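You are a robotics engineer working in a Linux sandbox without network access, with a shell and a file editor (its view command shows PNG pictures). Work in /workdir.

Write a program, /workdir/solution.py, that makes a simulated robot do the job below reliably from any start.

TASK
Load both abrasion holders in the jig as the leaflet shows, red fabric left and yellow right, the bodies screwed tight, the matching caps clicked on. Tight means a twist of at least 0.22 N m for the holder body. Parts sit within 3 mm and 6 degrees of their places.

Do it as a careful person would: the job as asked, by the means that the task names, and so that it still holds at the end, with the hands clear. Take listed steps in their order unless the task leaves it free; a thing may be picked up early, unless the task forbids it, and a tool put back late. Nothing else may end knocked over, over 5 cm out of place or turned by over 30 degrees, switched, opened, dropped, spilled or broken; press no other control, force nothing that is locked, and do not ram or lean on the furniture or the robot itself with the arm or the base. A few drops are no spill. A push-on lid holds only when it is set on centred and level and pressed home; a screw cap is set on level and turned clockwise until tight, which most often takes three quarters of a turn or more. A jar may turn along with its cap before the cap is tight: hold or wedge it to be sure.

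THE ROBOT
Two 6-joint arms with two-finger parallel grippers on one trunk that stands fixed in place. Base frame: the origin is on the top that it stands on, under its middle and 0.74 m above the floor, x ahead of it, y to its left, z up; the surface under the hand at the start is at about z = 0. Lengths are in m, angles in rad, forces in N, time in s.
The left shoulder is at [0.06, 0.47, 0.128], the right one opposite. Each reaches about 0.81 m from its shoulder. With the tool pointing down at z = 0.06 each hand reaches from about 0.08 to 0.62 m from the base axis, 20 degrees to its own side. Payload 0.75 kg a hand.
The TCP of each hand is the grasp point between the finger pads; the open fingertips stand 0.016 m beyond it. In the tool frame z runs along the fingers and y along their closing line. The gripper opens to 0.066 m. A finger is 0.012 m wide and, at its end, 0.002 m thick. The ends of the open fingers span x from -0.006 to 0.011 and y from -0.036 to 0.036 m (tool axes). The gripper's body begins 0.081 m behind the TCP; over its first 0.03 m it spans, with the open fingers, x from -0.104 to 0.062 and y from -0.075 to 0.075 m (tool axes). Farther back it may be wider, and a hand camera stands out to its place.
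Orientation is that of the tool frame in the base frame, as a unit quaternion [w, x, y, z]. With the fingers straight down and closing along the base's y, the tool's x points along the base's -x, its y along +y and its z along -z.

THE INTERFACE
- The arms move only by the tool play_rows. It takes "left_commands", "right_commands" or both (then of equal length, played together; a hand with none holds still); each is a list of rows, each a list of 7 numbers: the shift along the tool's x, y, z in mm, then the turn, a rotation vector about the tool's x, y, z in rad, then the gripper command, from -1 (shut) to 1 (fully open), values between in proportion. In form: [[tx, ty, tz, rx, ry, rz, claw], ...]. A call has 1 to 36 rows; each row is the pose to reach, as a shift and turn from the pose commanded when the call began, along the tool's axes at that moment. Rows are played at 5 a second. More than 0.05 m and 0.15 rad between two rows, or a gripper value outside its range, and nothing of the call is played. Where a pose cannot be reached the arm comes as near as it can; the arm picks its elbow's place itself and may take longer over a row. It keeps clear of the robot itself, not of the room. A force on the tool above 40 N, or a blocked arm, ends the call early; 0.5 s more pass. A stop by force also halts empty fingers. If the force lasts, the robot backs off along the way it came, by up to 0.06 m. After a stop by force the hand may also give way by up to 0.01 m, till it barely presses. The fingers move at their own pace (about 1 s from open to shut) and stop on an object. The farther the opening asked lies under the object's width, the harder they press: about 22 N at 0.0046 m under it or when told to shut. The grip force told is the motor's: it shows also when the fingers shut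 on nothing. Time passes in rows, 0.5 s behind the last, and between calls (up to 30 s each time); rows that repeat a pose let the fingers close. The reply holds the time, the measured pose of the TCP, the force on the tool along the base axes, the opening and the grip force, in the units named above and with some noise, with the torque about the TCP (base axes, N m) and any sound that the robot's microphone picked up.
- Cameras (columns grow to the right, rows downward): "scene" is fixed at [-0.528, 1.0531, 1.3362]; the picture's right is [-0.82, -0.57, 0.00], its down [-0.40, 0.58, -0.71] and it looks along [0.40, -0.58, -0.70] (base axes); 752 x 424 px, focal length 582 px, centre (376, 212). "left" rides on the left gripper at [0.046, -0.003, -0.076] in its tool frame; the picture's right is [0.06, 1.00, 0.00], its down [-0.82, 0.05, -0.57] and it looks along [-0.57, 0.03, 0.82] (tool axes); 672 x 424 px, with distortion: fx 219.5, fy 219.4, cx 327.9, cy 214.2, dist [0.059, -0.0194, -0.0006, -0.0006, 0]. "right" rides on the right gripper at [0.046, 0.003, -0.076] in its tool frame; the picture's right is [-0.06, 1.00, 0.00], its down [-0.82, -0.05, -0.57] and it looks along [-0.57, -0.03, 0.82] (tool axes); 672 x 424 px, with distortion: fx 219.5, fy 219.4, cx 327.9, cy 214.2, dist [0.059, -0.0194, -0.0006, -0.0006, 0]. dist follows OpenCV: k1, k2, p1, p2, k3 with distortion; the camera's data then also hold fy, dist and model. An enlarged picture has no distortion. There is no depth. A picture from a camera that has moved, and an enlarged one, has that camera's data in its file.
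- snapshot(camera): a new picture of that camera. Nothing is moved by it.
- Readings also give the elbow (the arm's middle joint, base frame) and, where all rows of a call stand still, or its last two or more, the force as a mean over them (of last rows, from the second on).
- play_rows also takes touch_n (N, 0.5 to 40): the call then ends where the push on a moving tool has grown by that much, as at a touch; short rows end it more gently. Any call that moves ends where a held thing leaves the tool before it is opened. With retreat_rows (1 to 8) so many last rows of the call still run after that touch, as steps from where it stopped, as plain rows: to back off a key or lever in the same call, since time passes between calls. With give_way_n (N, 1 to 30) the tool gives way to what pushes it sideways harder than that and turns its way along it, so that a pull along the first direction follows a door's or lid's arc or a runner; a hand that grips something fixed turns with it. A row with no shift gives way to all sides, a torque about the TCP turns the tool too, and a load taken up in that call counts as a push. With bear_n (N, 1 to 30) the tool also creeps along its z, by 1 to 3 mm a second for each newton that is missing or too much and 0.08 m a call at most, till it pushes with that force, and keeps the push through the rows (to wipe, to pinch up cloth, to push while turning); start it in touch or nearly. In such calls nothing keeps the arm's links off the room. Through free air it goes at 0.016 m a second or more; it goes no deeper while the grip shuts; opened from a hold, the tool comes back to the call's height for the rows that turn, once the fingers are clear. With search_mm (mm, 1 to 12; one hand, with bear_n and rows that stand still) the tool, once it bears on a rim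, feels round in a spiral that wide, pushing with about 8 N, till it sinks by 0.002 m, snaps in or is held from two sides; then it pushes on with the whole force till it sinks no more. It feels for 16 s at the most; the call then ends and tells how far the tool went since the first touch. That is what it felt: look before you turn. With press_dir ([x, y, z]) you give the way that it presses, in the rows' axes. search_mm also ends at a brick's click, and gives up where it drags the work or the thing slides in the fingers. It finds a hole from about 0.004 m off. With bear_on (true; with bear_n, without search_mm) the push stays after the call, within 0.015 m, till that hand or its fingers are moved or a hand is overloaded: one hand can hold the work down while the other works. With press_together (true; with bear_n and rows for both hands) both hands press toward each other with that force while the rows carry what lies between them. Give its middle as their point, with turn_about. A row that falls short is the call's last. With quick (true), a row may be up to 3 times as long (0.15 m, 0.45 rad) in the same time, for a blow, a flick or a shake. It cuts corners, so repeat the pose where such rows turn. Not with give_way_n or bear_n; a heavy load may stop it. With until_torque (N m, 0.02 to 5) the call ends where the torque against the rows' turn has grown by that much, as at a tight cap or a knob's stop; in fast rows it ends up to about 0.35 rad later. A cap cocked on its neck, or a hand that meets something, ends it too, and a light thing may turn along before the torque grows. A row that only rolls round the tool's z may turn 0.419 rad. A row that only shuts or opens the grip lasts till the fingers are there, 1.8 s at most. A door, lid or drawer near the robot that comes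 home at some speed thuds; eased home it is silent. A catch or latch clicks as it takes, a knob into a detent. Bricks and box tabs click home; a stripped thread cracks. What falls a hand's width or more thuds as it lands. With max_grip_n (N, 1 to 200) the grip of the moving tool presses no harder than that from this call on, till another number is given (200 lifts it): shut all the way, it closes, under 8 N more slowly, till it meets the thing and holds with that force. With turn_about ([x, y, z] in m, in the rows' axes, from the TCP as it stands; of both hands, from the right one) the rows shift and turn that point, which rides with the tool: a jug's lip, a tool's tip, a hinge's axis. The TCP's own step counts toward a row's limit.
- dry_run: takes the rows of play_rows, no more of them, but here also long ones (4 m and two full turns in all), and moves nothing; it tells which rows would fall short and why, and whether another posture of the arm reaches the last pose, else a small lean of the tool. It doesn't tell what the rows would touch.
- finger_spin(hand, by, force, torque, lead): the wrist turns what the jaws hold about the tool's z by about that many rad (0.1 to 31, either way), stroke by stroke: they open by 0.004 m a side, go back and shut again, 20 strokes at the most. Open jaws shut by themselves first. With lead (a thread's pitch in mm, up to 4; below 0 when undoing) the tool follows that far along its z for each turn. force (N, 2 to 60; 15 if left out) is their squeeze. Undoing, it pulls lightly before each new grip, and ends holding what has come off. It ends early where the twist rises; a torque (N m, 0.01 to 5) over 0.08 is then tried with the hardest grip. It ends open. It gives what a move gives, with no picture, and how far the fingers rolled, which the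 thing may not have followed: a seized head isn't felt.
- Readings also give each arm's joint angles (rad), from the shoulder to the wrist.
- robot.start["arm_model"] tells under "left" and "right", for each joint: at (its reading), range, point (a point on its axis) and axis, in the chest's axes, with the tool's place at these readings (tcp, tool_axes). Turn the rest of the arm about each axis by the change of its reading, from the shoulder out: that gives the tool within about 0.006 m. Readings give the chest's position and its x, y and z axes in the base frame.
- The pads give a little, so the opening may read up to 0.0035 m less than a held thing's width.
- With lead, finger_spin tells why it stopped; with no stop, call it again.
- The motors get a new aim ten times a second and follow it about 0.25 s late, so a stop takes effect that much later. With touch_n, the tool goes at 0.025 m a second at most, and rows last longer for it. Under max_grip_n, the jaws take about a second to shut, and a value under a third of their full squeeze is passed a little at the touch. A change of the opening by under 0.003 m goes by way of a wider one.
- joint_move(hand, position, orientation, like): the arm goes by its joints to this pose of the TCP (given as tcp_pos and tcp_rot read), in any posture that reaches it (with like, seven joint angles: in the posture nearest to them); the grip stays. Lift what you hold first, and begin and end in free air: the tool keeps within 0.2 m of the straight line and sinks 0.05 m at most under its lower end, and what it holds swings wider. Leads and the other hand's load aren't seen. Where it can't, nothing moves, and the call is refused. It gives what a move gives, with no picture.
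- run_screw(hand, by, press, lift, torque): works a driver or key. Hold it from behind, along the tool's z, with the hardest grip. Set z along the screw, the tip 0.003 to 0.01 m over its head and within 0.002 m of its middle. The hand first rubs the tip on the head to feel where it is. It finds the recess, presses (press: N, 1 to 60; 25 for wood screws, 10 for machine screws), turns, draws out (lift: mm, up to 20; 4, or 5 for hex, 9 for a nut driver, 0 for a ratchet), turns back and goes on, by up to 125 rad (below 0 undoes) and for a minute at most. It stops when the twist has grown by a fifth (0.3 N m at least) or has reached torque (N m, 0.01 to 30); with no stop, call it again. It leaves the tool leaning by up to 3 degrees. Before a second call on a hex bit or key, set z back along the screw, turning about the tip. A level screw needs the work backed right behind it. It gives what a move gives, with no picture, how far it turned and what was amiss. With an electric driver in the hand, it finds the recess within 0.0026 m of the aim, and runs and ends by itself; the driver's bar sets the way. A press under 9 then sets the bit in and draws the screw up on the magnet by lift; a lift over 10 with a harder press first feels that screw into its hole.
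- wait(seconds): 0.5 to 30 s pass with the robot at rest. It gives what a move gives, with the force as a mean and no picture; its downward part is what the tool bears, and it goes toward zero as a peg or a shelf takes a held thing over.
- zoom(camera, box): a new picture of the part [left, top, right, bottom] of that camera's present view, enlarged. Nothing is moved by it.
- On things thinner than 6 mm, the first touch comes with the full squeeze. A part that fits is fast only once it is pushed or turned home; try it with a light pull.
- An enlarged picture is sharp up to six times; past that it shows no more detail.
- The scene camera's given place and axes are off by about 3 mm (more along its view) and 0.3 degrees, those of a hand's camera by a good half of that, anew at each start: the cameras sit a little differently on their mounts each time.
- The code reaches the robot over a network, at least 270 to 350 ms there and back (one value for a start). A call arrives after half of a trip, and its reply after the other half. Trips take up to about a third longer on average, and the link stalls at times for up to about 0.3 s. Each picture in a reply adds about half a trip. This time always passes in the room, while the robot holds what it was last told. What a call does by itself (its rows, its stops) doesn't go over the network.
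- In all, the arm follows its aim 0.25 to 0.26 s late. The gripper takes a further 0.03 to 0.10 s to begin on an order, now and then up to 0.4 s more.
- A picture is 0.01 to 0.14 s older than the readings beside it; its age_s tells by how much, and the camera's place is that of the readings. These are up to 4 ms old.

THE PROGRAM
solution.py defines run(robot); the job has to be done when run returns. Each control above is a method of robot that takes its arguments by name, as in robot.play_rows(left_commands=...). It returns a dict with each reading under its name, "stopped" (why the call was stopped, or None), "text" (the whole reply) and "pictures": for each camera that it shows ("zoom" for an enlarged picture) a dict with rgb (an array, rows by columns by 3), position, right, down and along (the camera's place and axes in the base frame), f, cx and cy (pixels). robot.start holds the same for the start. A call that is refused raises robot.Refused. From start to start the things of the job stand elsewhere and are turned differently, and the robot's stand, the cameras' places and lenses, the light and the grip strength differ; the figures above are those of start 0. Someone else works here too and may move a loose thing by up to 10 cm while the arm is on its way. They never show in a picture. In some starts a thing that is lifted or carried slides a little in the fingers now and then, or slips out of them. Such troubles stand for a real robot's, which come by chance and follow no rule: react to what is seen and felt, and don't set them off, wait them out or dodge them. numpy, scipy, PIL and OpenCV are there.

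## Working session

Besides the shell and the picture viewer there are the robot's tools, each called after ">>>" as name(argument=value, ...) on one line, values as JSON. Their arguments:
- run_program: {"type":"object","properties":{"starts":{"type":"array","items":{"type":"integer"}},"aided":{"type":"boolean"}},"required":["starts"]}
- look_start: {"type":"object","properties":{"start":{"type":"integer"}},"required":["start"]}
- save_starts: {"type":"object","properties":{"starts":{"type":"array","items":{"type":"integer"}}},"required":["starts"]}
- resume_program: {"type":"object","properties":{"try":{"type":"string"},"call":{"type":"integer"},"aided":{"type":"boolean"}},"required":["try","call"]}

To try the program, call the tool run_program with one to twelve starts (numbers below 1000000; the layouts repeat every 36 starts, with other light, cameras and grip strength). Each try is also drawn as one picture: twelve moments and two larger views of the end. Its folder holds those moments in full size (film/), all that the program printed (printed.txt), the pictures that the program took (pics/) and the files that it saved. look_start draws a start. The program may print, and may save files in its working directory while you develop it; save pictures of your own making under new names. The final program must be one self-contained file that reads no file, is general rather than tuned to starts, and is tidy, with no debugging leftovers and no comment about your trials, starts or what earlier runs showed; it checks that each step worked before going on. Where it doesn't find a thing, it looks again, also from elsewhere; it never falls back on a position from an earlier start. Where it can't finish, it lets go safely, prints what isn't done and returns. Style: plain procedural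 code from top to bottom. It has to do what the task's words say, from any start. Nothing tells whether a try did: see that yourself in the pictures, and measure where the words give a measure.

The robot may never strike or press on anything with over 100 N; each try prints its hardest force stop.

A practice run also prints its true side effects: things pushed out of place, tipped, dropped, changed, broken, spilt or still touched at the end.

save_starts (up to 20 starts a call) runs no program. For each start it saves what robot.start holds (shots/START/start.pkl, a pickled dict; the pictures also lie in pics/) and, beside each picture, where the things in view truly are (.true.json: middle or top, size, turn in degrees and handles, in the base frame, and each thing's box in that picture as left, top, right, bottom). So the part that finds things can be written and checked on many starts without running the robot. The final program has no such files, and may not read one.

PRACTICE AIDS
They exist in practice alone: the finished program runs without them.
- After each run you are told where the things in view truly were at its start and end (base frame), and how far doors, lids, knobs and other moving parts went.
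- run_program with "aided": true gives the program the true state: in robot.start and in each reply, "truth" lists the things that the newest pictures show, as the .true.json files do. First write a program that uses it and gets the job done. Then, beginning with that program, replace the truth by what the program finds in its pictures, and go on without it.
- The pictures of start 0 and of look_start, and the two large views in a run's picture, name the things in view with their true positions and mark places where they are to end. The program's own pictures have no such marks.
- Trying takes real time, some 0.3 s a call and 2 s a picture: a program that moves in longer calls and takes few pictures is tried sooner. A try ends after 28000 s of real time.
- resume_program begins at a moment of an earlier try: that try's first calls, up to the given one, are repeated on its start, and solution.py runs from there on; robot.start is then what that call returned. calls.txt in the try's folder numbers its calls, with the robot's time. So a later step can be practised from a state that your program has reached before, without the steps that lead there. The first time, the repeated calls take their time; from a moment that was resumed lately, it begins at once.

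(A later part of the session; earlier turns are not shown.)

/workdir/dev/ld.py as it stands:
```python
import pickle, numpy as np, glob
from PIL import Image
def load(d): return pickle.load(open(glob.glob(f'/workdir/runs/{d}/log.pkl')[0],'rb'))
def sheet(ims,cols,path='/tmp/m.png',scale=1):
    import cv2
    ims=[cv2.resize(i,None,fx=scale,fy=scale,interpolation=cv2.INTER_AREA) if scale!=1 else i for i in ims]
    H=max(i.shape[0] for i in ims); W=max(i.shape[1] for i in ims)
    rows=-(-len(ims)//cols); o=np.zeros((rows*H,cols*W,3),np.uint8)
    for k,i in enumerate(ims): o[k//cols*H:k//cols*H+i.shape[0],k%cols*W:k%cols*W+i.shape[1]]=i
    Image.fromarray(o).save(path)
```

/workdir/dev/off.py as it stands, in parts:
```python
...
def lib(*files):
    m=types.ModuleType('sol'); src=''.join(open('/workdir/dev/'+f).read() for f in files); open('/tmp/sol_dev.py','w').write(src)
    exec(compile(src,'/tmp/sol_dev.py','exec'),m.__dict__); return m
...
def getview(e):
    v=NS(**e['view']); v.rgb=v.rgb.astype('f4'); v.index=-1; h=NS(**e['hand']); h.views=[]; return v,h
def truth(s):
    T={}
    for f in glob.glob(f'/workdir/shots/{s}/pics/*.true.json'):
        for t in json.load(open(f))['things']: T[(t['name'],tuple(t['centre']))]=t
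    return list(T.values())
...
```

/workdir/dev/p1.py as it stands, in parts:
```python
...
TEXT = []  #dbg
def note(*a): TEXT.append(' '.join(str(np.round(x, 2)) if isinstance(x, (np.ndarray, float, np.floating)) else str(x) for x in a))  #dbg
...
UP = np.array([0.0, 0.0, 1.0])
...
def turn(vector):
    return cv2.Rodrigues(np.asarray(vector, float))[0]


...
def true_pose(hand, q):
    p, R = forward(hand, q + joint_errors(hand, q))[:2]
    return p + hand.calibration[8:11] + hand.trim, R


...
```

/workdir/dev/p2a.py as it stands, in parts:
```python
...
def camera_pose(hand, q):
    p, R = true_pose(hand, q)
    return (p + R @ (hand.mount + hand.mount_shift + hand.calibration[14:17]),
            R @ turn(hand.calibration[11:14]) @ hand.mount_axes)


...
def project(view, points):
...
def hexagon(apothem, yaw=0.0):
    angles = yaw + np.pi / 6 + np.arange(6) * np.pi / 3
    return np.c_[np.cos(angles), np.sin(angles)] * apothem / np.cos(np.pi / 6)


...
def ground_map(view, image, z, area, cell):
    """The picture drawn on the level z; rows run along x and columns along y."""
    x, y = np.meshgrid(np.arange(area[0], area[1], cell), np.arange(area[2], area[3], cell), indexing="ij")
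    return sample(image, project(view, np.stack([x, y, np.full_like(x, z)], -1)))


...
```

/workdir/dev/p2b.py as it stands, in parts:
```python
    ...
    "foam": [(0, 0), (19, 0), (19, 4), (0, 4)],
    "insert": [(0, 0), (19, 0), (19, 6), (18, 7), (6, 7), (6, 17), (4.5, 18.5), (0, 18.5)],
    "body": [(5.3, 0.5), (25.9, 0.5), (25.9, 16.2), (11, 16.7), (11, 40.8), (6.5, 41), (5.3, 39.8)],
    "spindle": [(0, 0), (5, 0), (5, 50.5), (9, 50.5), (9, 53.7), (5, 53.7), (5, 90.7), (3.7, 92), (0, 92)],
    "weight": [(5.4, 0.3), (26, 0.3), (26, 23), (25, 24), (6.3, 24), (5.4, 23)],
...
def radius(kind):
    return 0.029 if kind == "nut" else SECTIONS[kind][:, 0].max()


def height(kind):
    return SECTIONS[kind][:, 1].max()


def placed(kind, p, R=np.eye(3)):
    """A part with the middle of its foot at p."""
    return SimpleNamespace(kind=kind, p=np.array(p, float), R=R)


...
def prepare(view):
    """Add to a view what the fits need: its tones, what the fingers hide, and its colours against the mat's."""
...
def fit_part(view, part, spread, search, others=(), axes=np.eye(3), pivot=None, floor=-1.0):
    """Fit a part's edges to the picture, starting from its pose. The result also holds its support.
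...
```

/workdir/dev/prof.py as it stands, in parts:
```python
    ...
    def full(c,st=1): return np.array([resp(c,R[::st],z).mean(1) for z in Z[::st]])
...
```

View /tmp/m.png

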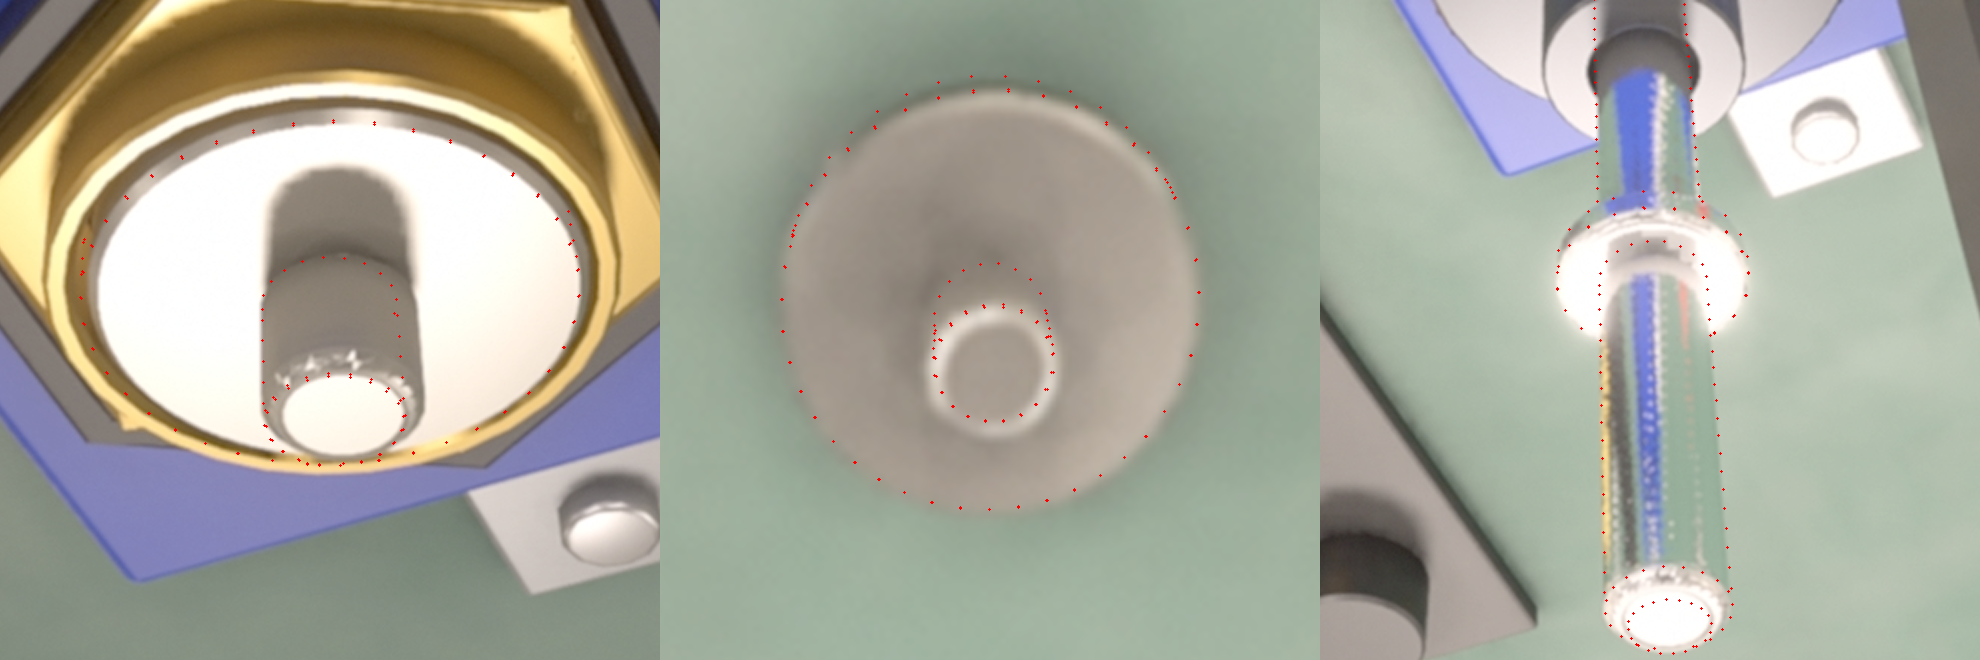

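```bash
cd /workdir/dev; python3 - <<'E'
s=open('p2b.py').read()
s=s.replace('[(0, 0), (19, 0), (19, 6), (18, 7), (6, 7), (6, 17), (4.5, 18.5), (0, 18.5)]','[(0, 0.4), (19, 0.4), (19, 5.2), (18.2, 6), (6, 6), (6, 16.6), (4.5, 18.2), (0, 18.2)]')
s=s.replace('(5, 50.5), (9, 50.5), (9, 53.7), (5, 53.7), (5, 90.7), (3.7, 92)','(5, 50), (9, 50), (9, 53.3), (5, 53.5), (5, 90.7), (3.7, 92)')
open('p2b.py','w').write(s)
E
cat > p2c.py <<'E'


# ---------------------------------------------------------------- finding things

TABLE = (-0.08, 0.62, -0.6, 0.6)    # the part of the table that is searched: x from, to, y from, to
RACK = 0.10                         # the rack behind the middle of the jig
PEDESTALS = (0.165, 0.095, -0.095, -0.165)
SOCKETS = (0.026, -0.026)
LEAFLET = np.array([0.21, 0.12, 0.27])      # half its width, how far its top leans back, its height
# What each thing looks like from above: kind, colour, level of its widest face, and the rings
# (from radius, to radius) that do and do not show that colour.
LOOKS = {
    "nut": ("nut", "yellow", 0.007, (0.016, 0.023), [(0, 0.007), (0.034, 0.04)]),
    "red fabric": ("fabric", "red", 0.002, (0, 0.016), [(0.023, 0.028)]),
    "yellow fabric": ("fabric", "yellow", 0.002, (0, 0.016), [(0.023, 0.028)]),
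    "foam": ("foam", "pale", 0.004, (0, 0.016), [(0.023, 0.028)]),
    "insert": ("insert", "pale", 0.006, (0.007, 0.016), [(0.022, 0.026)]),
    "body": ("body", "black", 0.015, (0.013, 0.024), [(0.032, 0.038)]),
    "weight": ("weight", "pale", 0.024, (0.017, 0.024), [(0.03, 0.035)]),
    "red cap": ("cap", "red", 0.011, (0, 0.007), [(0.014, 0.018)]),
    "yellow cap": ("cap", "yellow", 0.011, (0, 0.007), [(0.014, 0.018)]),
}


def ring_kernel(ring, cell):
    steps = np.arange(-int(ring[1] / cell), int(ring[1] / cell) + 1) * cell
    distance = np.hypot(*np.meshgrid(steps, steps))
    kernel = ((distance >= ring[0]) & (distance <= ring[1])).astype(np.float32)
    return kernel / kernel.sum()


def leaflet_points(leaflet, across, up):
    """Points of the leaflet's face; across runs from -1 to 1 and up from 0 to 1."""
    x, y, yaw = leaflet
    local = np.stack(np.broadcast_arrays(up * LEAFLET[1], across * LEAFLET[0], up * LEAFLET[2]), -1)
    return [x, y, 0] + local @ turn(UP * yaw).T


def find_leaflet(views, jig):
    """Middle and heading of the leaflet's foot: a long pale edge behind the rack. None if there is none."""
    area, cell = (jig[0] + RACK - 0.1, 0.8, -0.5, 0.5), 0.004
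    pale = seen = 1e-6
    for view in views:
        prepare(view)
        pale = pale + ground_map(view, view.colours["pale"] * (1 - view.hidden), 0, area, cell)
        seen = seen + ground_map(view, 1 - view.hidden, 0, area, cell)
    pale = (pale / seen - 0.5) * (seen > 0.5)
    length = int(2 * LEAFLET[0] / cell)
    kernel = np.zeros((9, length + 12), np.float32)
    kernel[:4], kernel[5:, 6:-6], kernel[5:7, :4], kernel[5:7, -4:] = -1, 1, -4, -4
    best = (0.45, None)
    for yaw in np.arange(-0.45, 0.46, 0.015):
        spin = cv2.getRotationMatrix2D((pale.shape[1] / 2, pale.shape[0] / 2), np.degrees(yaw), 1)
        score = cv2.filter2D(cv2.warpAffine(pale, spin, pale.shape[::-1], flags=cv2.INTER_LINEAR | cv2.WARP_INVERSE_MAP),
                             -1, kernel / np.abs(kernel).sum() * 2)
        row, column = np.unravel_index(score.argmax(), score.shape)
        if score[row, column] > best[0]:
            y, x = spin @ [column, row, 1] * cell
            best = (score[row, column], np.array([area[0] + x, area[2] + y, yaw]))
    note('   leaflet', best[0], best[1] * 1000 if best[1] is not None else None)  #dbg
    return best[1]


def open_mat(job, view):
    """Where the view is not hidden by the fingers, the leaflet or the parts that stand in the jig."""
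    mask = 1 - view.hidden
    shapes = []
    if job.leaflet is not None:
        across, up = np.meshgrid(np.linspace(-1.02, 1.02, 12), np.linspace(0, 1.05, 8))
        shapes.append(leaflet_points(job.leaflet, across, up).reshape(-1, 3))
    for part in job.parts:
        if part.place in ("jig", "rack"):
            corners = hexagon(radius(part.kind))
            shapes.append(part.p + np.concatenate([np.c_[corners, np.full(6, z)] for z in (0, height(part.kind))]) @ part.R.T)
    for shape in shapes:
        local = (shape - view.p) @ view.R
        shape = shape[local[:, 2] > 0.3 * np.linalg.norm(local, axis=1)]
        if len(shape) > 2:
            cv2.fillConvexPoly(mask, cv2.convexHull(project(view, shape).astype(np.int32)), 0)
    return mask


def is_on_mat(job, p, r):
    """Whether a thing of radius r can lie on the mat there."""
    x, y = p[:2] - job.jig[:2]
    gaps = [np.hypot(max(abs(x + 0.005) - 0.045, 0), max(abs(y) - 0.095, 0)),
            np.hypot(max(abs(x) - 0.011, 0), max(abs(y) - 0.118, 0)),
            np.hypot(max(abs(x - RACK) - 0.02, 0), max(abs(y) - 0.185, 0)),
            np.linalg.norm(p[:2] - trunk(job)) - 0.05]
    gaps += [np.linalg.norm(p[:2] - shoulder(hand)) - 0.095 for hand in job.hands]
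    return min(gaps) > 0.6 * r


def sightings(job, view, names):
    """Things that look like one of these names and lie on the mat, each with a score."""
    prepare(view)
    mask, cell, found = open_mat(job, view), 0.002, []
    reach = 0.06 + 1.05 * view.p[2]
    area = (max(TABLE[0], view.p[0] - reach), min(TABLE[1], view.p[0] + reach),
            max(TABLE[2], view.p[1] - reach), min(TABLE[3], view.p[1] + reach))
    for name in names:
        kind, colour, level, inside, outsides = LOOKS[name]
        shown = ground_map(view, np.dstack([view.colours[colour] * mask, mask]), level, area, cell)
        score, free = cv2.filter2D(shown, -1, ring_kernel(inside, cell)).transpose(2, 0, 1)
        for ring in outsides:
            share, known = cv2.filter2D(shown, -1, ring_kernel(ring, cell)).transpose(2, 0, 1)
            score = score - share - 0.5 * np.maximum(1 - known - 0.2, 0)
        score = cv2.GaussianBlur(score * (free > 0.85), (0, 0), 1.0)
        for _ in range(8):
            row, column = np.unravel_index(score.argmax(), score.shape)
            likeness, p = score[row, column], np.array([area[0] + row * cell, area[2] + column * cell, 0])
            if likeness < 0.4:
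                break
            cv2.circle(score, (int(column), int(row)), 12, 0, -1)
            if is_on_mat(job, p, radius(kind)):
                seen = fit_standing(view, placed(kind, p), 0.005)
                seen.name, seen.score, seen.likeness = name, likeness + 1.5 * seen.support, likeness
                found.append(seen)
    return found


def fit_standing(view, part, search):
    """Fit a part that stands upright on a known level."""
    spread = np.array([0.01, 0.01, 0.001, 0, 0, 0.2 if part.kind == "nut" else 0])
    turns = np.arange(3) * np.pi / 9 if part.kind == "nut" else [0.0]
    return max((fit_part(view, placed(part.kind, part.p, turn(UP * yaw)), spread, search) for yaw in turns),
               key=lambda fitted: fitted.support)


def shoulder(hand):
    return (hand.points[1] + hand.calibration[8:11])[:2]


def trunk(job):
    return np.mean([hand.calibration[8:10] for hand in job.hands], 0)
E
cat > t7.py <<'E'
from off import *
import cv2,time
S=lib('p1.py','p2a.py','p2b.py','p2c.py')
N={'ring nut':'nut','steel insert':'insert','loading weight':'weight','holder body':'body','red marker cap':'red cap','yellow marker cap':'yellow cap'}
ims=[]; good={}; bad=[]
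for d in sorted(glob.glob('../runs/007_*')):
    s=int(d.split('start')[1]); L=load(os.path.basename(d))['log']; jig=[e for e in L if e['kind']=='jig'][0]['jig']; T=[t for t in truth(s) if t['name'] in N]
    V=[];H=[]
    for h in('left','right'):
        E=[e for e in L if e['kind']=='pic' and e['h']==h]
        H.append(getview(E[-1])[1])
        for e in E[-12:-7]+E[-3:]:
            v=getview(e)[0]; v.p,v.R=S.camera_pose(H[-1],v.q); v.tool=S.true_pose(H[-1],v.q); V.append(v)
    job=NS(jig=jig,hands=H,parts=[],leaflet=None); t0=time.time()
    job.leaflet=S.find_leaflet(V,jig); t1=time.time()
    off=np.mean([h.calibration[8:10] for h in H],0)
    for v in V:
        for f in S.sightings(job,v,list(N.values())):
            t=min(T,key=lambda t:np.linalg.norm(t['centre'][:2]+off-f.p[:2])); e=np.linalg.norm(t['centre'][:2]+off-f.p[:2])
            if e<.02 and N[t['name']]==f.name: good.setdefault(f.name,[]).append((f.likeness,f.support,e*1000))
            else: bad.append((s,f.name,N[t['name']] if e<.02 else f.p[:2].round(2).tolist(),round(float(f.likeness),2),round(float(f.support),2)))
    print(s,S.TEXT[-1],round(t1-t0,1),round(time.time()-t1,1))
    v=V[6]; im=v.rgb.copy(); im[S.open_mat(job,v)==0]*=[1,.6,.6]; ims.append(im.astype('u1'))
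for k,v in good.items(): print(k,len(v),np.percentile(v,[0,10,50,100],axis=0).T.round(2).tolist())
print(bad); sheet(ims,3)
E
python3 t7.py
```

```text
1    leaflet 0.89 [496.91 -20.31 105.  ] 0.9 14.0
11    leaflet 0.77 [431.47 -13.03  45.  ] 0.8 10.0
12    leaflet 0.85 [ 449.03 -135.83   45.  ] 0.8 10.9
17    leaflet 0.9 [489.3   22.73  30.  ] 0.8 11.9
3    leaflet 0.89 [479.38  21.29 210.  ] 0.6 8.6
8    leaflet 0.87 [490.02 -45.75  45.  ] 0.8 7.4
nut 35 [[0.45, 0.8, 0.95, 0.98], [0.65, 0.69, 0.73, 0.79], [1.08, 1.52, 3.86, 13.28]]
insert 44 [[0.42, 0.62, 0.94, 0.96], [0.36, 0.71, 0.8, 0.93], [0.35, 1.39, 3.63, 14.49]]
red cap 32 [[0.41, 0.81, 0.92, 0.97], [0.45, 0.85, 0.92, 0.99], [1.61, 2.17, 3.62, 15.32]]
yellow cap 36 [[0.41, 0.73, 0.81, 0.97], [0.43, 0.81, 0.9, 0.97], [1.36, 1.85, 4.3, 19.44]]
body 37 [[0.43, 0.47, 0.82, 0.99], [0.25, 0.35, 0.71, 0.9], [0.54, 2.29, 4.44, 18.97]]
weight 31 [[0.4, 0.55, 0.95, 0.97], [0.12, 0.7, 0.86, 0.92], [1.11, 1.71, 3.54, 15.84]]
[(1, 'insert', 'body', 0.47, 0.45), (1, 'insert', 'body', 0.45, 0.43), (1, 'insert', [0.3, 0.3], 0.43, 0.38), (1, 'weight', 'body', 0.56, 0.61), (1, 'body', [0.49, 0.27], 0.74, 0.51), (1, 'yellow cap', 'nut', 0.89, 0.56), (1, 'yellow cap', [0.31, 0.27], 0.78, 0.58), (1, 'yellow cap', [0.3, -0.08], 0.59, 0.45), (1, 'yellow cap', [0.34, -0.09], 0.57, 0.48), (1, 'yellow cap', [0.3, -0.1], 0.56, 0.56), (1, 'yellow cap', 'nut', 0.47, 0.35), (1, 'yellow cap', [0.3, 0.28], 0.73, 0.68), (1, 'yellow cap', 'nut', 0.69, 0.61), (1, 'yellow cap', [0.31, -0.08], 0.66, 0.41), (1, 'insert', [0.41, 0.03], 0.54, 0.38), (1, 'insert', [0.47, -0.03], 0.54, 0.33), (1, 'body', [0.49, 0.28], 0.71, 0.42), (1, 'red cap', [0.32, -0.01], 0.73, 0.65), (1, 'yellow cap', 'nut', 0.7, 0.43), (1, 'yellow cap', [0.3, 0.29], 0.66, 0.41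), (1, 'yellow cap', 'nut', 0.41, 0.47), (1, 'yellow cap', [0.3, 0.28], 0.72, 0.44), (1, 'yellow cap', 'nut', 0.71, 0.44), (1, 'yellow cap', [0.31, 0.27], 0.63, 0.56), (1, 'yellow cap', [0.32, -0.08], 0.63, 0.51), (1, 'yellow cap', [0.34, -0.1], 0.61, 0.53), (1, 'yellow cap', [0.3, -0.11], 0.6, 0.54), (1, 'yellow cap', 'nut', 0.53, 0.5), (1, 'insert', 'body', 0.45, 0.53), (1, 'body', 'weight', 0.96, 0.49), (1, 'yellow cap', [0.29, -0.1], 0.53, 0.67), (1, 'yellow cap', 'nut', 0.53, 0.69), (1, 'yellow cap', [0.31, -0.08], 0.53, 0.58), (1, 'yellow cap', 'nut', 0.46, 0.56), (1, 'weight', 'insert', 0.46, 0.26), (1, 'yellow cap', [0.3, 0.31], 0.66, 0.54), (1, 'yellow cap', 'nut', 0.65, 0.6), (1, 'yellow cap', [0.3, 0.29], 0.63, 0.51), (1, 'yellow cap', [0.31, -0.08], 0.61, 0.53), (1, 'yellow cap', [0.33, 0.32], 0.6, 0.52), (1, 'yellow cap', [0.34, -0.09], 0.59, 0.6), (1, 'yellow cap', [0.3, -0.11], 0.58, 0.61), (1, 'insert', [0.56, 0.19], 0.45, 0.32), (1, 'insert', [0.41, 0.06], 0.43, 0.44), (1, 'insert', [0.2, -0.24], 0.42, 0.2), (1, 'insert', 'weight', 0.41, 0.31), (1, 'body', 'weight', 0.58, 0.29), (1, 'body', [0.31, 0.27], 0.44, 0.4), (1, 'yellow cap', [0.3, -0.09], 0.67, 0.54), (1, 'yellow cap', [0.33, 0.27], 0.65, 0.51), (1, 'yellow cap', [0.32, -0.09], 0.65, 0.48), (1, 'yellow cap', [0.3, 0.27], 0.58, 0.5), (1, 'insert', [0.46, 0.06], 0.81, 0.41), (1, 'insert', [0.41, 0.09], 0.54, 0.38), (1, 'yellow cap', 'nut', 0.65, 0.57), (1, 'yellow cap', [0.31, -0.13], 0.64, 0.41), (1, 'yellow cap', [0.3, -0.1], 0.63, 0.47), (1, 'yellow cap', 'nut', 0.61, 0.5), (1, 'insert', 'weight', 0.44, 0.36), (1, 'insert', [0.21, -0.24], 0.43, 0.23), (1, 'body', [0.49, 0.27], 0.51, 0.34), (1, 'body', 'weight', 0.49, 0.44), (1, 'body', 'insert', 0.47, 0.21), (1, 'yellow cap', [0.3, -0.12], 0.69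, 0.47), (1, 'yellow cap', 'nut', 0.69, 0.57), (1, 'yellow cap', [0.32, -0.09], 0.64, 0.56), (1, 'yellow cap', 'nut', 0.62, 0.5), (1, 'yellow cap', [0.3, 0.27], 0.59, 0.52), (1, 'yellow cap', [0.33, 0.27], 0.57, 0.44), (1, 'insert', 'weight', 0.44, 0.22), (1, 'insert', 'weight', 0.43, 0.36), (1, 'insert', [0.27, -0.55], 0.43, 0.2), (1, 'insert', 'body', 0.41, 0.49), (1, 'body', 'weight', 0.86, 0.44), (1, 'body', [0.26, -0.54], 0.41, 0.15), (1, 'yellow cap', [0.29, -0.12], 0.73, 0.59), (1, 'yellow cap', [0.3, -0.1], 0.57, 0.69), (1, 'insert', 'weight', 0.54, 0.32), (1, 'insert', [0.43, -0.55], 0.45, 0.19), (1, 'insert', [0.21, -0.55], 0.43, 0.16), (1, 'weight', [0.21, -0.54], 0.41, 0.16), (1, 'body', [0.41, -0.54], 0.44, 0.13), (1, 'body', [0.22, -0.54], 0.43, 0.1), (1, 'yellow cap', [0.31, -0.1], 0.64, 0.61), (1, 'yellow cap', [0.31, -0.13], 0.64, 0.59), (1, 'yellow cap', 'nut', 0.63, 0.58), (1, 'yellow cap', 'nut', 0.54, 0.53), (1, 'insert', [0.57, -0.55], 0.45, 0.21), (1, 'insert', [0.36, -0.55], 0.44, 0.17), (1, 'weight', [0.36, -0.54], 0.41, 0.16), (1, 'body', [0.56, -0.54], 0.44, 0.15), (1, 'body', [0.36, -0.54], 0.44, 0.1), (11, 'insert', 'weight', 0.52, 0.22), (11, 'insert', [0.13, 0.04], 0.47, 0.14), (11, 'body', [0.14, 0.04], 0.47, 0.12), (11, 'yellow cap', [0.22, -0.1], 0.42, 0.66), (11, 'insert', [0.13, 0.04], 0.58, 0.22), (11, 'insert', 'weight', 0.57, 0.21), (11, 'yellow cap', [0.21, -0.08], 0.75, 0.52), (11, 'yellow cap', 'nut', 0.47, 0.66), (11, 'insert', [0.16, 0.03], 0.44, 0.27), (11, 'insert', 'weight', 0.43, 0.44), (11, 'insert', 'weight', 0.41, 0.26), (11, 'yellow cap', [0.18, -0.08], 0.62, 0.61), (11, 'yellow cap', [0.21, -0.08], 0.59, 0.6), (11, 'yellow cap', 'nut', 0.59, 0.56), (11, 'yellow cap', 'nut', 0.56, 0.61), (11, 'body', 'insert', 0.47, 0.37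), (11, 'insert', [0.52, 0.19], 0.47, 0.17), (11, 'insert', [0.54, 0.19], 0.44, 0.23), (11, 'yellow cap', [0.22, -0.11], 0.68, 0.36), (11, 'yellow cap', 'nut', 0.68, 0.37), (11, 'yellow cap', 'nut', 0.64, 0.53), (11, 'yellow cap', 'nut', 0.71, 0.57), (11, 'yellow cap', [0.21, -0.12], 0.66, 0.49), (11, 'yellow cap', [0.2, -0.13], 0.53, 0.37), (11, 'yellow cap', 'nut', 0.72, 0.56), (11, 'yellow cap', [0.2, -0.13], 0.69, 0.53), (11, 'yellow cap', [0.23, -0.44], 0.6, 0.56), (11, 'yellow cap', [0.2, -0.42], 0.59, 0.57), (11, 'yellow cap', 'nut', 0.57, 0.64), (11, 'yellow cap', 'nut', 0.57, 0.59), (11, 'insert', 'nut', 0.5, 0.5), (11, 'insert', 'weight', 0.4, 0.45), (11, 'weight', 'nut', 0.41, 0.5), (11, 'yellow cap', [0.2, -0.43], 0.7, 0.61), (11, 'yellow cap', 'nut', 0.69, 0.44), (11, 'yellow cap', [0.18, -0.13], 0.64, 0.54), (11, 'yellow cap', 'nut', 0.64, 0.58), (11, 'yellow cap', 'nut', 0.62, 0.62), (11, 'yellow cap', [0.19, -0.46], 0.62, 0.7), (11, 'yellow cap', 'nut', 0.57, 0.58), (11, 'insert', 'weight', 0.44, 0.55), (11, 'yellow cap', [0.22, -0.43], 0.66, 0.42), (11, 'yellow cap', 'nut', 0.65, 0.6), (11, 'yellow cap', [0.21, -0.12], 0.64, 0.64), (11, 'yellow cap', 'nut', 0.62, 0.46), (11, 'insert', 'weight', 0.41, 0.45), (12, 'insert', [0.48, 0.16], 0.43, 0.33), (12, 'insert', [0.42, -0.03], 0.41, 0.35), (12, 'insert', [0.44, -0.04], 0.63, 0.45), (12, 'body', [0.44, 0.12], 0.57, 0.23), (12, 'yellow cap', [0.4, -0.03], 0.41, 0.41), (12, 'insert', [0.4, -0.08], 0.51, 0.39), (12, 'yellow cap', 'nut', 0.7, 0.46), (12, 'yellow cap', [0.18, 0.11], 0.65, 0.39), (12, 'yellow cap', [0.18, 0.12], 0.61, 0.43), (12, 'yellow cap', [0.38, -0.05], 0.4, 0.48), (12, 'body', 'weight', 0.75, 0.39), (12, 'yellow cap', 'nut', 0.7, 0.49), (12, 'yellow cap', [0.18, 0.11], 0.66, 0.58), (12,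 'yellow cap', [0.18, 0.12], 0.59, 0.49), (12, 'insert', 'weight', 0.45, 0.36), (12, 'insert', [0.21, 0.35], 0.45, 0.26), (12, 'body', 'weight', 0.5, 0.45), (12, 'body', 'weight', 0.47, 0.49), (12, 'yellow cap', [0.15, 0.14], 0.65, 0.52), (12, 'yellow cap', 'nut', 0.64, 0.55), (12, 'yellow cap', [0.18, 0.13], 0.63, 0.63), (12, 'insert', [0.21, 0.34], 0.5, 0.23), (12, 'insert', [0.48, 0.07], 0.48, 0.29), (12, 'insert', [0.6, 0.07], 0.44, 0.34), (12, 'insert', 'body', 0.42, 0.52), (12, 'weight', [0.58, 0.07], 0.43, 0.23), (12, 'weight', [0.5, 0.07], 0.43, 0.21), (12, 'insert', [0.43, -0.05], 0.53, 0.37), (12, 'body', 'weight', 0.69, 0.24), (12, 'insert', [0.4, -0.01], 0.51, 0.44), (12, 'insert', [0.14, -0.07], 0.45, 0.22), (12, 'insert', 'weight', 0.45, 0.37), (12, 'body', 'weight', 0.45, 0.44), (12, 'yellow cap', 'nut', 0.66, 0.52), (12, 'yellow cap', 'nut', 0.65, 0.54), (12, 'yellow cap', [0.11, -0.3], 0.65, 0.54), (12, 'yellow cap', [0.17, 0.1], 0.58, 0.57), (12, 'yellow cap', [0.14, 0.11], 0.57, 0.55), (12, 'yellow cap', [0.18, 0.12], 0.56, 0.51), (12, 'yellow cap', 'nut', 0.54, 0.56), (12, 'body', 'insert', 0.46, 0.29), (17, 'insert', [0.19, 0.2], 0.46, 0.2), (17, 'yellow cap', [0.28, 0.11], 0.66, 0.55), (17, 'yellow cap', 'nut', 0.66, 0.53), (17, 'yellow cap', 'nut', 0.63, 0.41), (17, 'weight', [0.41, -0.04], 0.51, 0.45), (17, 'body', [0.43, -0.04], 0.48, 0.44), (17, 'yellow cap', 'nut', 0.83, 0.46), (17, 'yellow cap', [0.26, 0.11], 0.77, 0.46), (17, 'insert', [0.46, -0.13], 0.55, 0.34), (17, 'weight', [0.4, -0.06], 0.47, 0.39), (17, 'body', 'insert', 0.52, 0.31), (17, 'yellow cap', 'nut', 0.66, 0.57), (17, 'yellow cap', 'nut', 0.65, 0.48), (17, 'yellow cap', 'nut', 0.64, 0.46), (17, 'insert', 'weight', 0.44, 0.2), (17, 'insert', 'weight', 0.44, 0.27), (17, 'body', 'weight',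 0.58, 0.45), (17, 'body', 'insert', 0.51, 0.24), (17, 'yellow cap', [0.28, 0.11], 0.65, 0.54), (17, 'yellow cap', 'nut', 0.64, 0.52), (17, 'yellow cap', [0.26, 0.11], 0.62, 0.52), (17, 'yellow cap', 'nut', 0.62, 0.45), (17, 'insert', 'body', 0.43, 0.61), (17, 'insert', 'weight', 0.42, 0.25), (17, 'insert', 'body', 0.42, 0.64), (17, 'insert', 'weight', 0.41, 0.34), (17, 'weight', 'body', 0.81, 0.63), (17, 'body', 'weight', 0.71, 0.47), (17, 'yellow cap', [0.25, 0.15], 0.64, 0.66), (17, 'yellow cap', 'nut', 0.6, 0.64), (17, 'yellow cap', 'nut', 0.56, 0.52), (17, 'yellow cap', [0.28, 0.15], 0.53, 0.64), (17, 'weight', [0.43, -0.04], 0.41, 0.28), (17, 'yellow cap', [0.26, 0.15], 0.65, 0.56), (17, 'yellow cap', [0.29, 0.13], 0.64, 0.52), (17, 'yellow cap', 'nut', 0.64, 0.53), (17, 'body', 'insert', 0.46, 0.35), (17, 'insert', [0.42, -0.04], 0.44, 0.42), (17, 'weight', [0.4, -0.06], 0.55, 0.42), (17, 'body', 'insert', 0.69, 0.38), (17, 'yellow cap', [0.28, 0.1], 0.61, 0.49), (17, 'yellow cap', [0.25, 0.11], 0.6, 0.56), (17, 'yellow cap', 'nut', 0.57, 0.58), (17, 'yellow cap', 'nut', 0.57, 0.55), (17, 'weight', [0.4, -0.05], 0.47, 0.38), (17, 'body', 'insert', 0.57, 0.4), (17, 'body', 'insert', 0.4, 0.41), (17, 'yellow cap', [0.27, 0.1], 0.68, 0.42), (17, 'yellow cap', [0.28, 0.11], 0.51, 0.67), (17, 'insert', [0.42, -0.29], 0.57, 0.25), (17, 'insert', [0.45, 0.06], 0.57, 0.33), (17, 'insert', [0.41, -0.0], 0.51, 0.36), (17, 'insert', 'weight', 0.42, 0.2), (17, 'insert', 'weight', 0.43, 0.53), (17, 'insert', [0.41, -0.31], 0.41, 0.37), (17, 'yellow cap', [0.28, 0.1], 0.8, 0.51), (17, 'yellow cap', 'nut', 0.8, 0.58), (17, 'insert', 'body', 0.45, 0.57), (17, 'weight', 'body', 0.73, 0.65), (17, 'weight', [0.17, 0.16], 0.44, 0.35), (17, 'body', 'weight', 0.41, 0.3), (17, 'yellow cap',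 'nut', 0.7, 0.56), (17, 'yellow cap', [0.07, -0.23], 0.68, 0.46), (17, 'yellow cap', [0.08, -0.21], 0.65, 0.48), (17, 'yellow cap', 'nut', 0.58, 0.56), (17, 'yellow cap', [0.27, 0.1], 0.57, 0.48), (17, 'body', 'insert', 0.45, 0.3), (17, 'yellow cap', [0.28, 0.1], 0.6, 0.53), (17, 'yellow cap', [0.25, 0.11], 0.58, 0.54), (17, 'yellow cap', 'nut', 0.57, 0.58), (17, 'yellow cap', 'nut', 0.54, 0.61), (17, 'body', 'weight', 0.79, 0.6), (3, 'yellow cap', 'nut', 0.75, 0.54), (3, 'yellow cap', [0.2, 0.09], 0.67, 0.43), (3, 'yellow cap', 'nut', 0.63, 0.48), (3, 'insert', [0.45, -0.06], 0.8, 0.38), (3, 'yellow cap', [0.21, 0.09], 0.72, 0.37), (3, 'yellow cap', 'nut', 0.68, 0.53), (3, 'insert', [0.42, -0.09], 0.41, 0.35), (3, 'yellow cap', [0.18, 0.11], 0.69, 0.42), (3, 'yellow cap', 'nut', 0.65, 0.47), (3, 'yellow cap', 'nut', 0.63, 0.59), (3, 'yellow cap', 'nut', 0.66, 0.52), (3, 'yellow cap', [0.18, 0.13], 0.65, 0.46), (3, 'yellow cap', [0.17, 0.11], 0.61, 0.51), (3, 'yellow cap', 'nut', 0.61, 0.52), (3, 'body', 'weight', 0.47, 0.41), (3, 'yellow cap', 'nut', 0.67, 0.67), (3, 'yellow cap', [0.17, 0.12], 0.65, 0.54), (3, 'yellow cap', [0.19, 0.14], 0.64, 0.6), (3, 'yellow cap', 'nut', 0.63, 0.6), (3, 'yellow cap', 'nut', 0.61, 0.5), (3, 'body', 'insert', 0.45, 0.37), (3, 'insert', [0.29, -0.29], 0.57, 0.29), (3, 'weight', 'body', 0.62, 0.54), (3, 'body', [0.29, -0.47], 0.74, 0.39), (3, 'insert', [0.45, -0.07], 0.42, 0.33), (3, 'insert', [0.13, -0.07], 0.52, 0.23), (3, 'insert', 'weight', 0.5, 0.37), (3, 'insert', [0.41, -0.02], 0.42, 0.41), (3, 'yellow cap', [0.07, -0.16], 0.62, 0.42), (3, 'yellow cap', 'nut', 0.59, 0.54), (3, 'yellow cap', [0.05, -0.15], 0.58, 0.47), (3, 'yellow cap', [0.05, -0.12], 0.5, 0.42), (3, 'insert', 'weight', 0.4, 0.56), (3, 'weight', [0.3, -0.27], 0.49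, 0.25), (3, 'insert', 'weight', 0.4, 0.37), (3, 'body', [0.29, -0.48], 0.72, 0.52), (3, 'yellow cap', [0.06, -0.16], 0.74, 0.58), (3, 'yellow cap', 'nut', 0.73, 0.62), (3, 'yellow cap', [0.2, 0.09], 0.6, 0.5), (3, 'yellow cap', [0.17, 0.09], 0.59, 0.52), (3, 'yellow cap', 'nut', 0.54, 0.54), (3, 'yellow cap', [0.18, 0.12], 0.54, 0.58), (3, 'insert', [0.41, -0.36], 0.44, 0.28), (8, 'insert', [0.41, -0.04], 0.4, 0.39), (8, 'weight', 'insert', 0.41, 0.22), (8, 'yellow cap', [0.42, 0.14], 0.84, 0.46), (8, 'insert', 'weight', 0.41, 0.22), (8, 'insert', [0.4, -0.08], 0.47, 0.4), (8, 'yellow cap', [0.07, 0.19], 0.73, 0.56), (8, 'yellow cap', 'nut', 0.71, 0.68), (8, 'yellow cap', 'nut', 0.63, 0.52), (8, 'body', 'insert', 0.47, 0.33), (8, 'insert', [0.57, 0.15], 0.5, 0.22), (8, 'insert', [0.41, -0.05], 0.4, 0.39), (8, 'body', 'weight', 0.43, 0.45), (8, 'body', 'weight', 0.42, 0.28), (8, 'insert', [0.43, -0.05], 0.52, 0.34), (8, 'insert', [0.4, -0.01], 0.52, 0.38), (8, 'yellow cap', 'nut', 0.77, 0.6), (8, 'yellow cap', [0.15, -0.22], 0.69, 0.44), (8, 'yellow cap', 'nut', 0.53, 0.4), (8, 'insert', 'weight', 0.42, 0.45), (8, 'insert', [0.22, -0.41], 0.41, 0.27), (8, 'body', 'weight', 0.51, 0.28), (8, 'yellow cap', 'nut', 0.68, 0.53), (8, 'yellow cap', [0.43, 0.13], 0.6, 0.66), (8, 'insert', 'weight', 0.41, 0.46), (8, 'yellow cap', [0.11, -0.2], 0.65, 0.39), (8, 'yellow cap', 'nut', 0.65, 0.49), (8, 'yellow cap', [0.12, -0.24], 0.64, 0.54), (8, 'yellow cap', [0.08, 0.15], 0.63, 0.59), (8, 'insert', 'body', 0.52, 0.49), (8, 'insert', [0.22, -0.41], 0.49, 0.21), (8, 'insert', 'weight', 0.48, 0.26), (8, 'weight', 'body', 0.6, 0.78), (8, 'body', 'weight', 0.55, 0.37), (8, 'yellow cap', [0.43, 0.12], 0.62, 0.7), (8, 'yellow cap', [0.44, 0.12], 0.5, 0.65)]
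```

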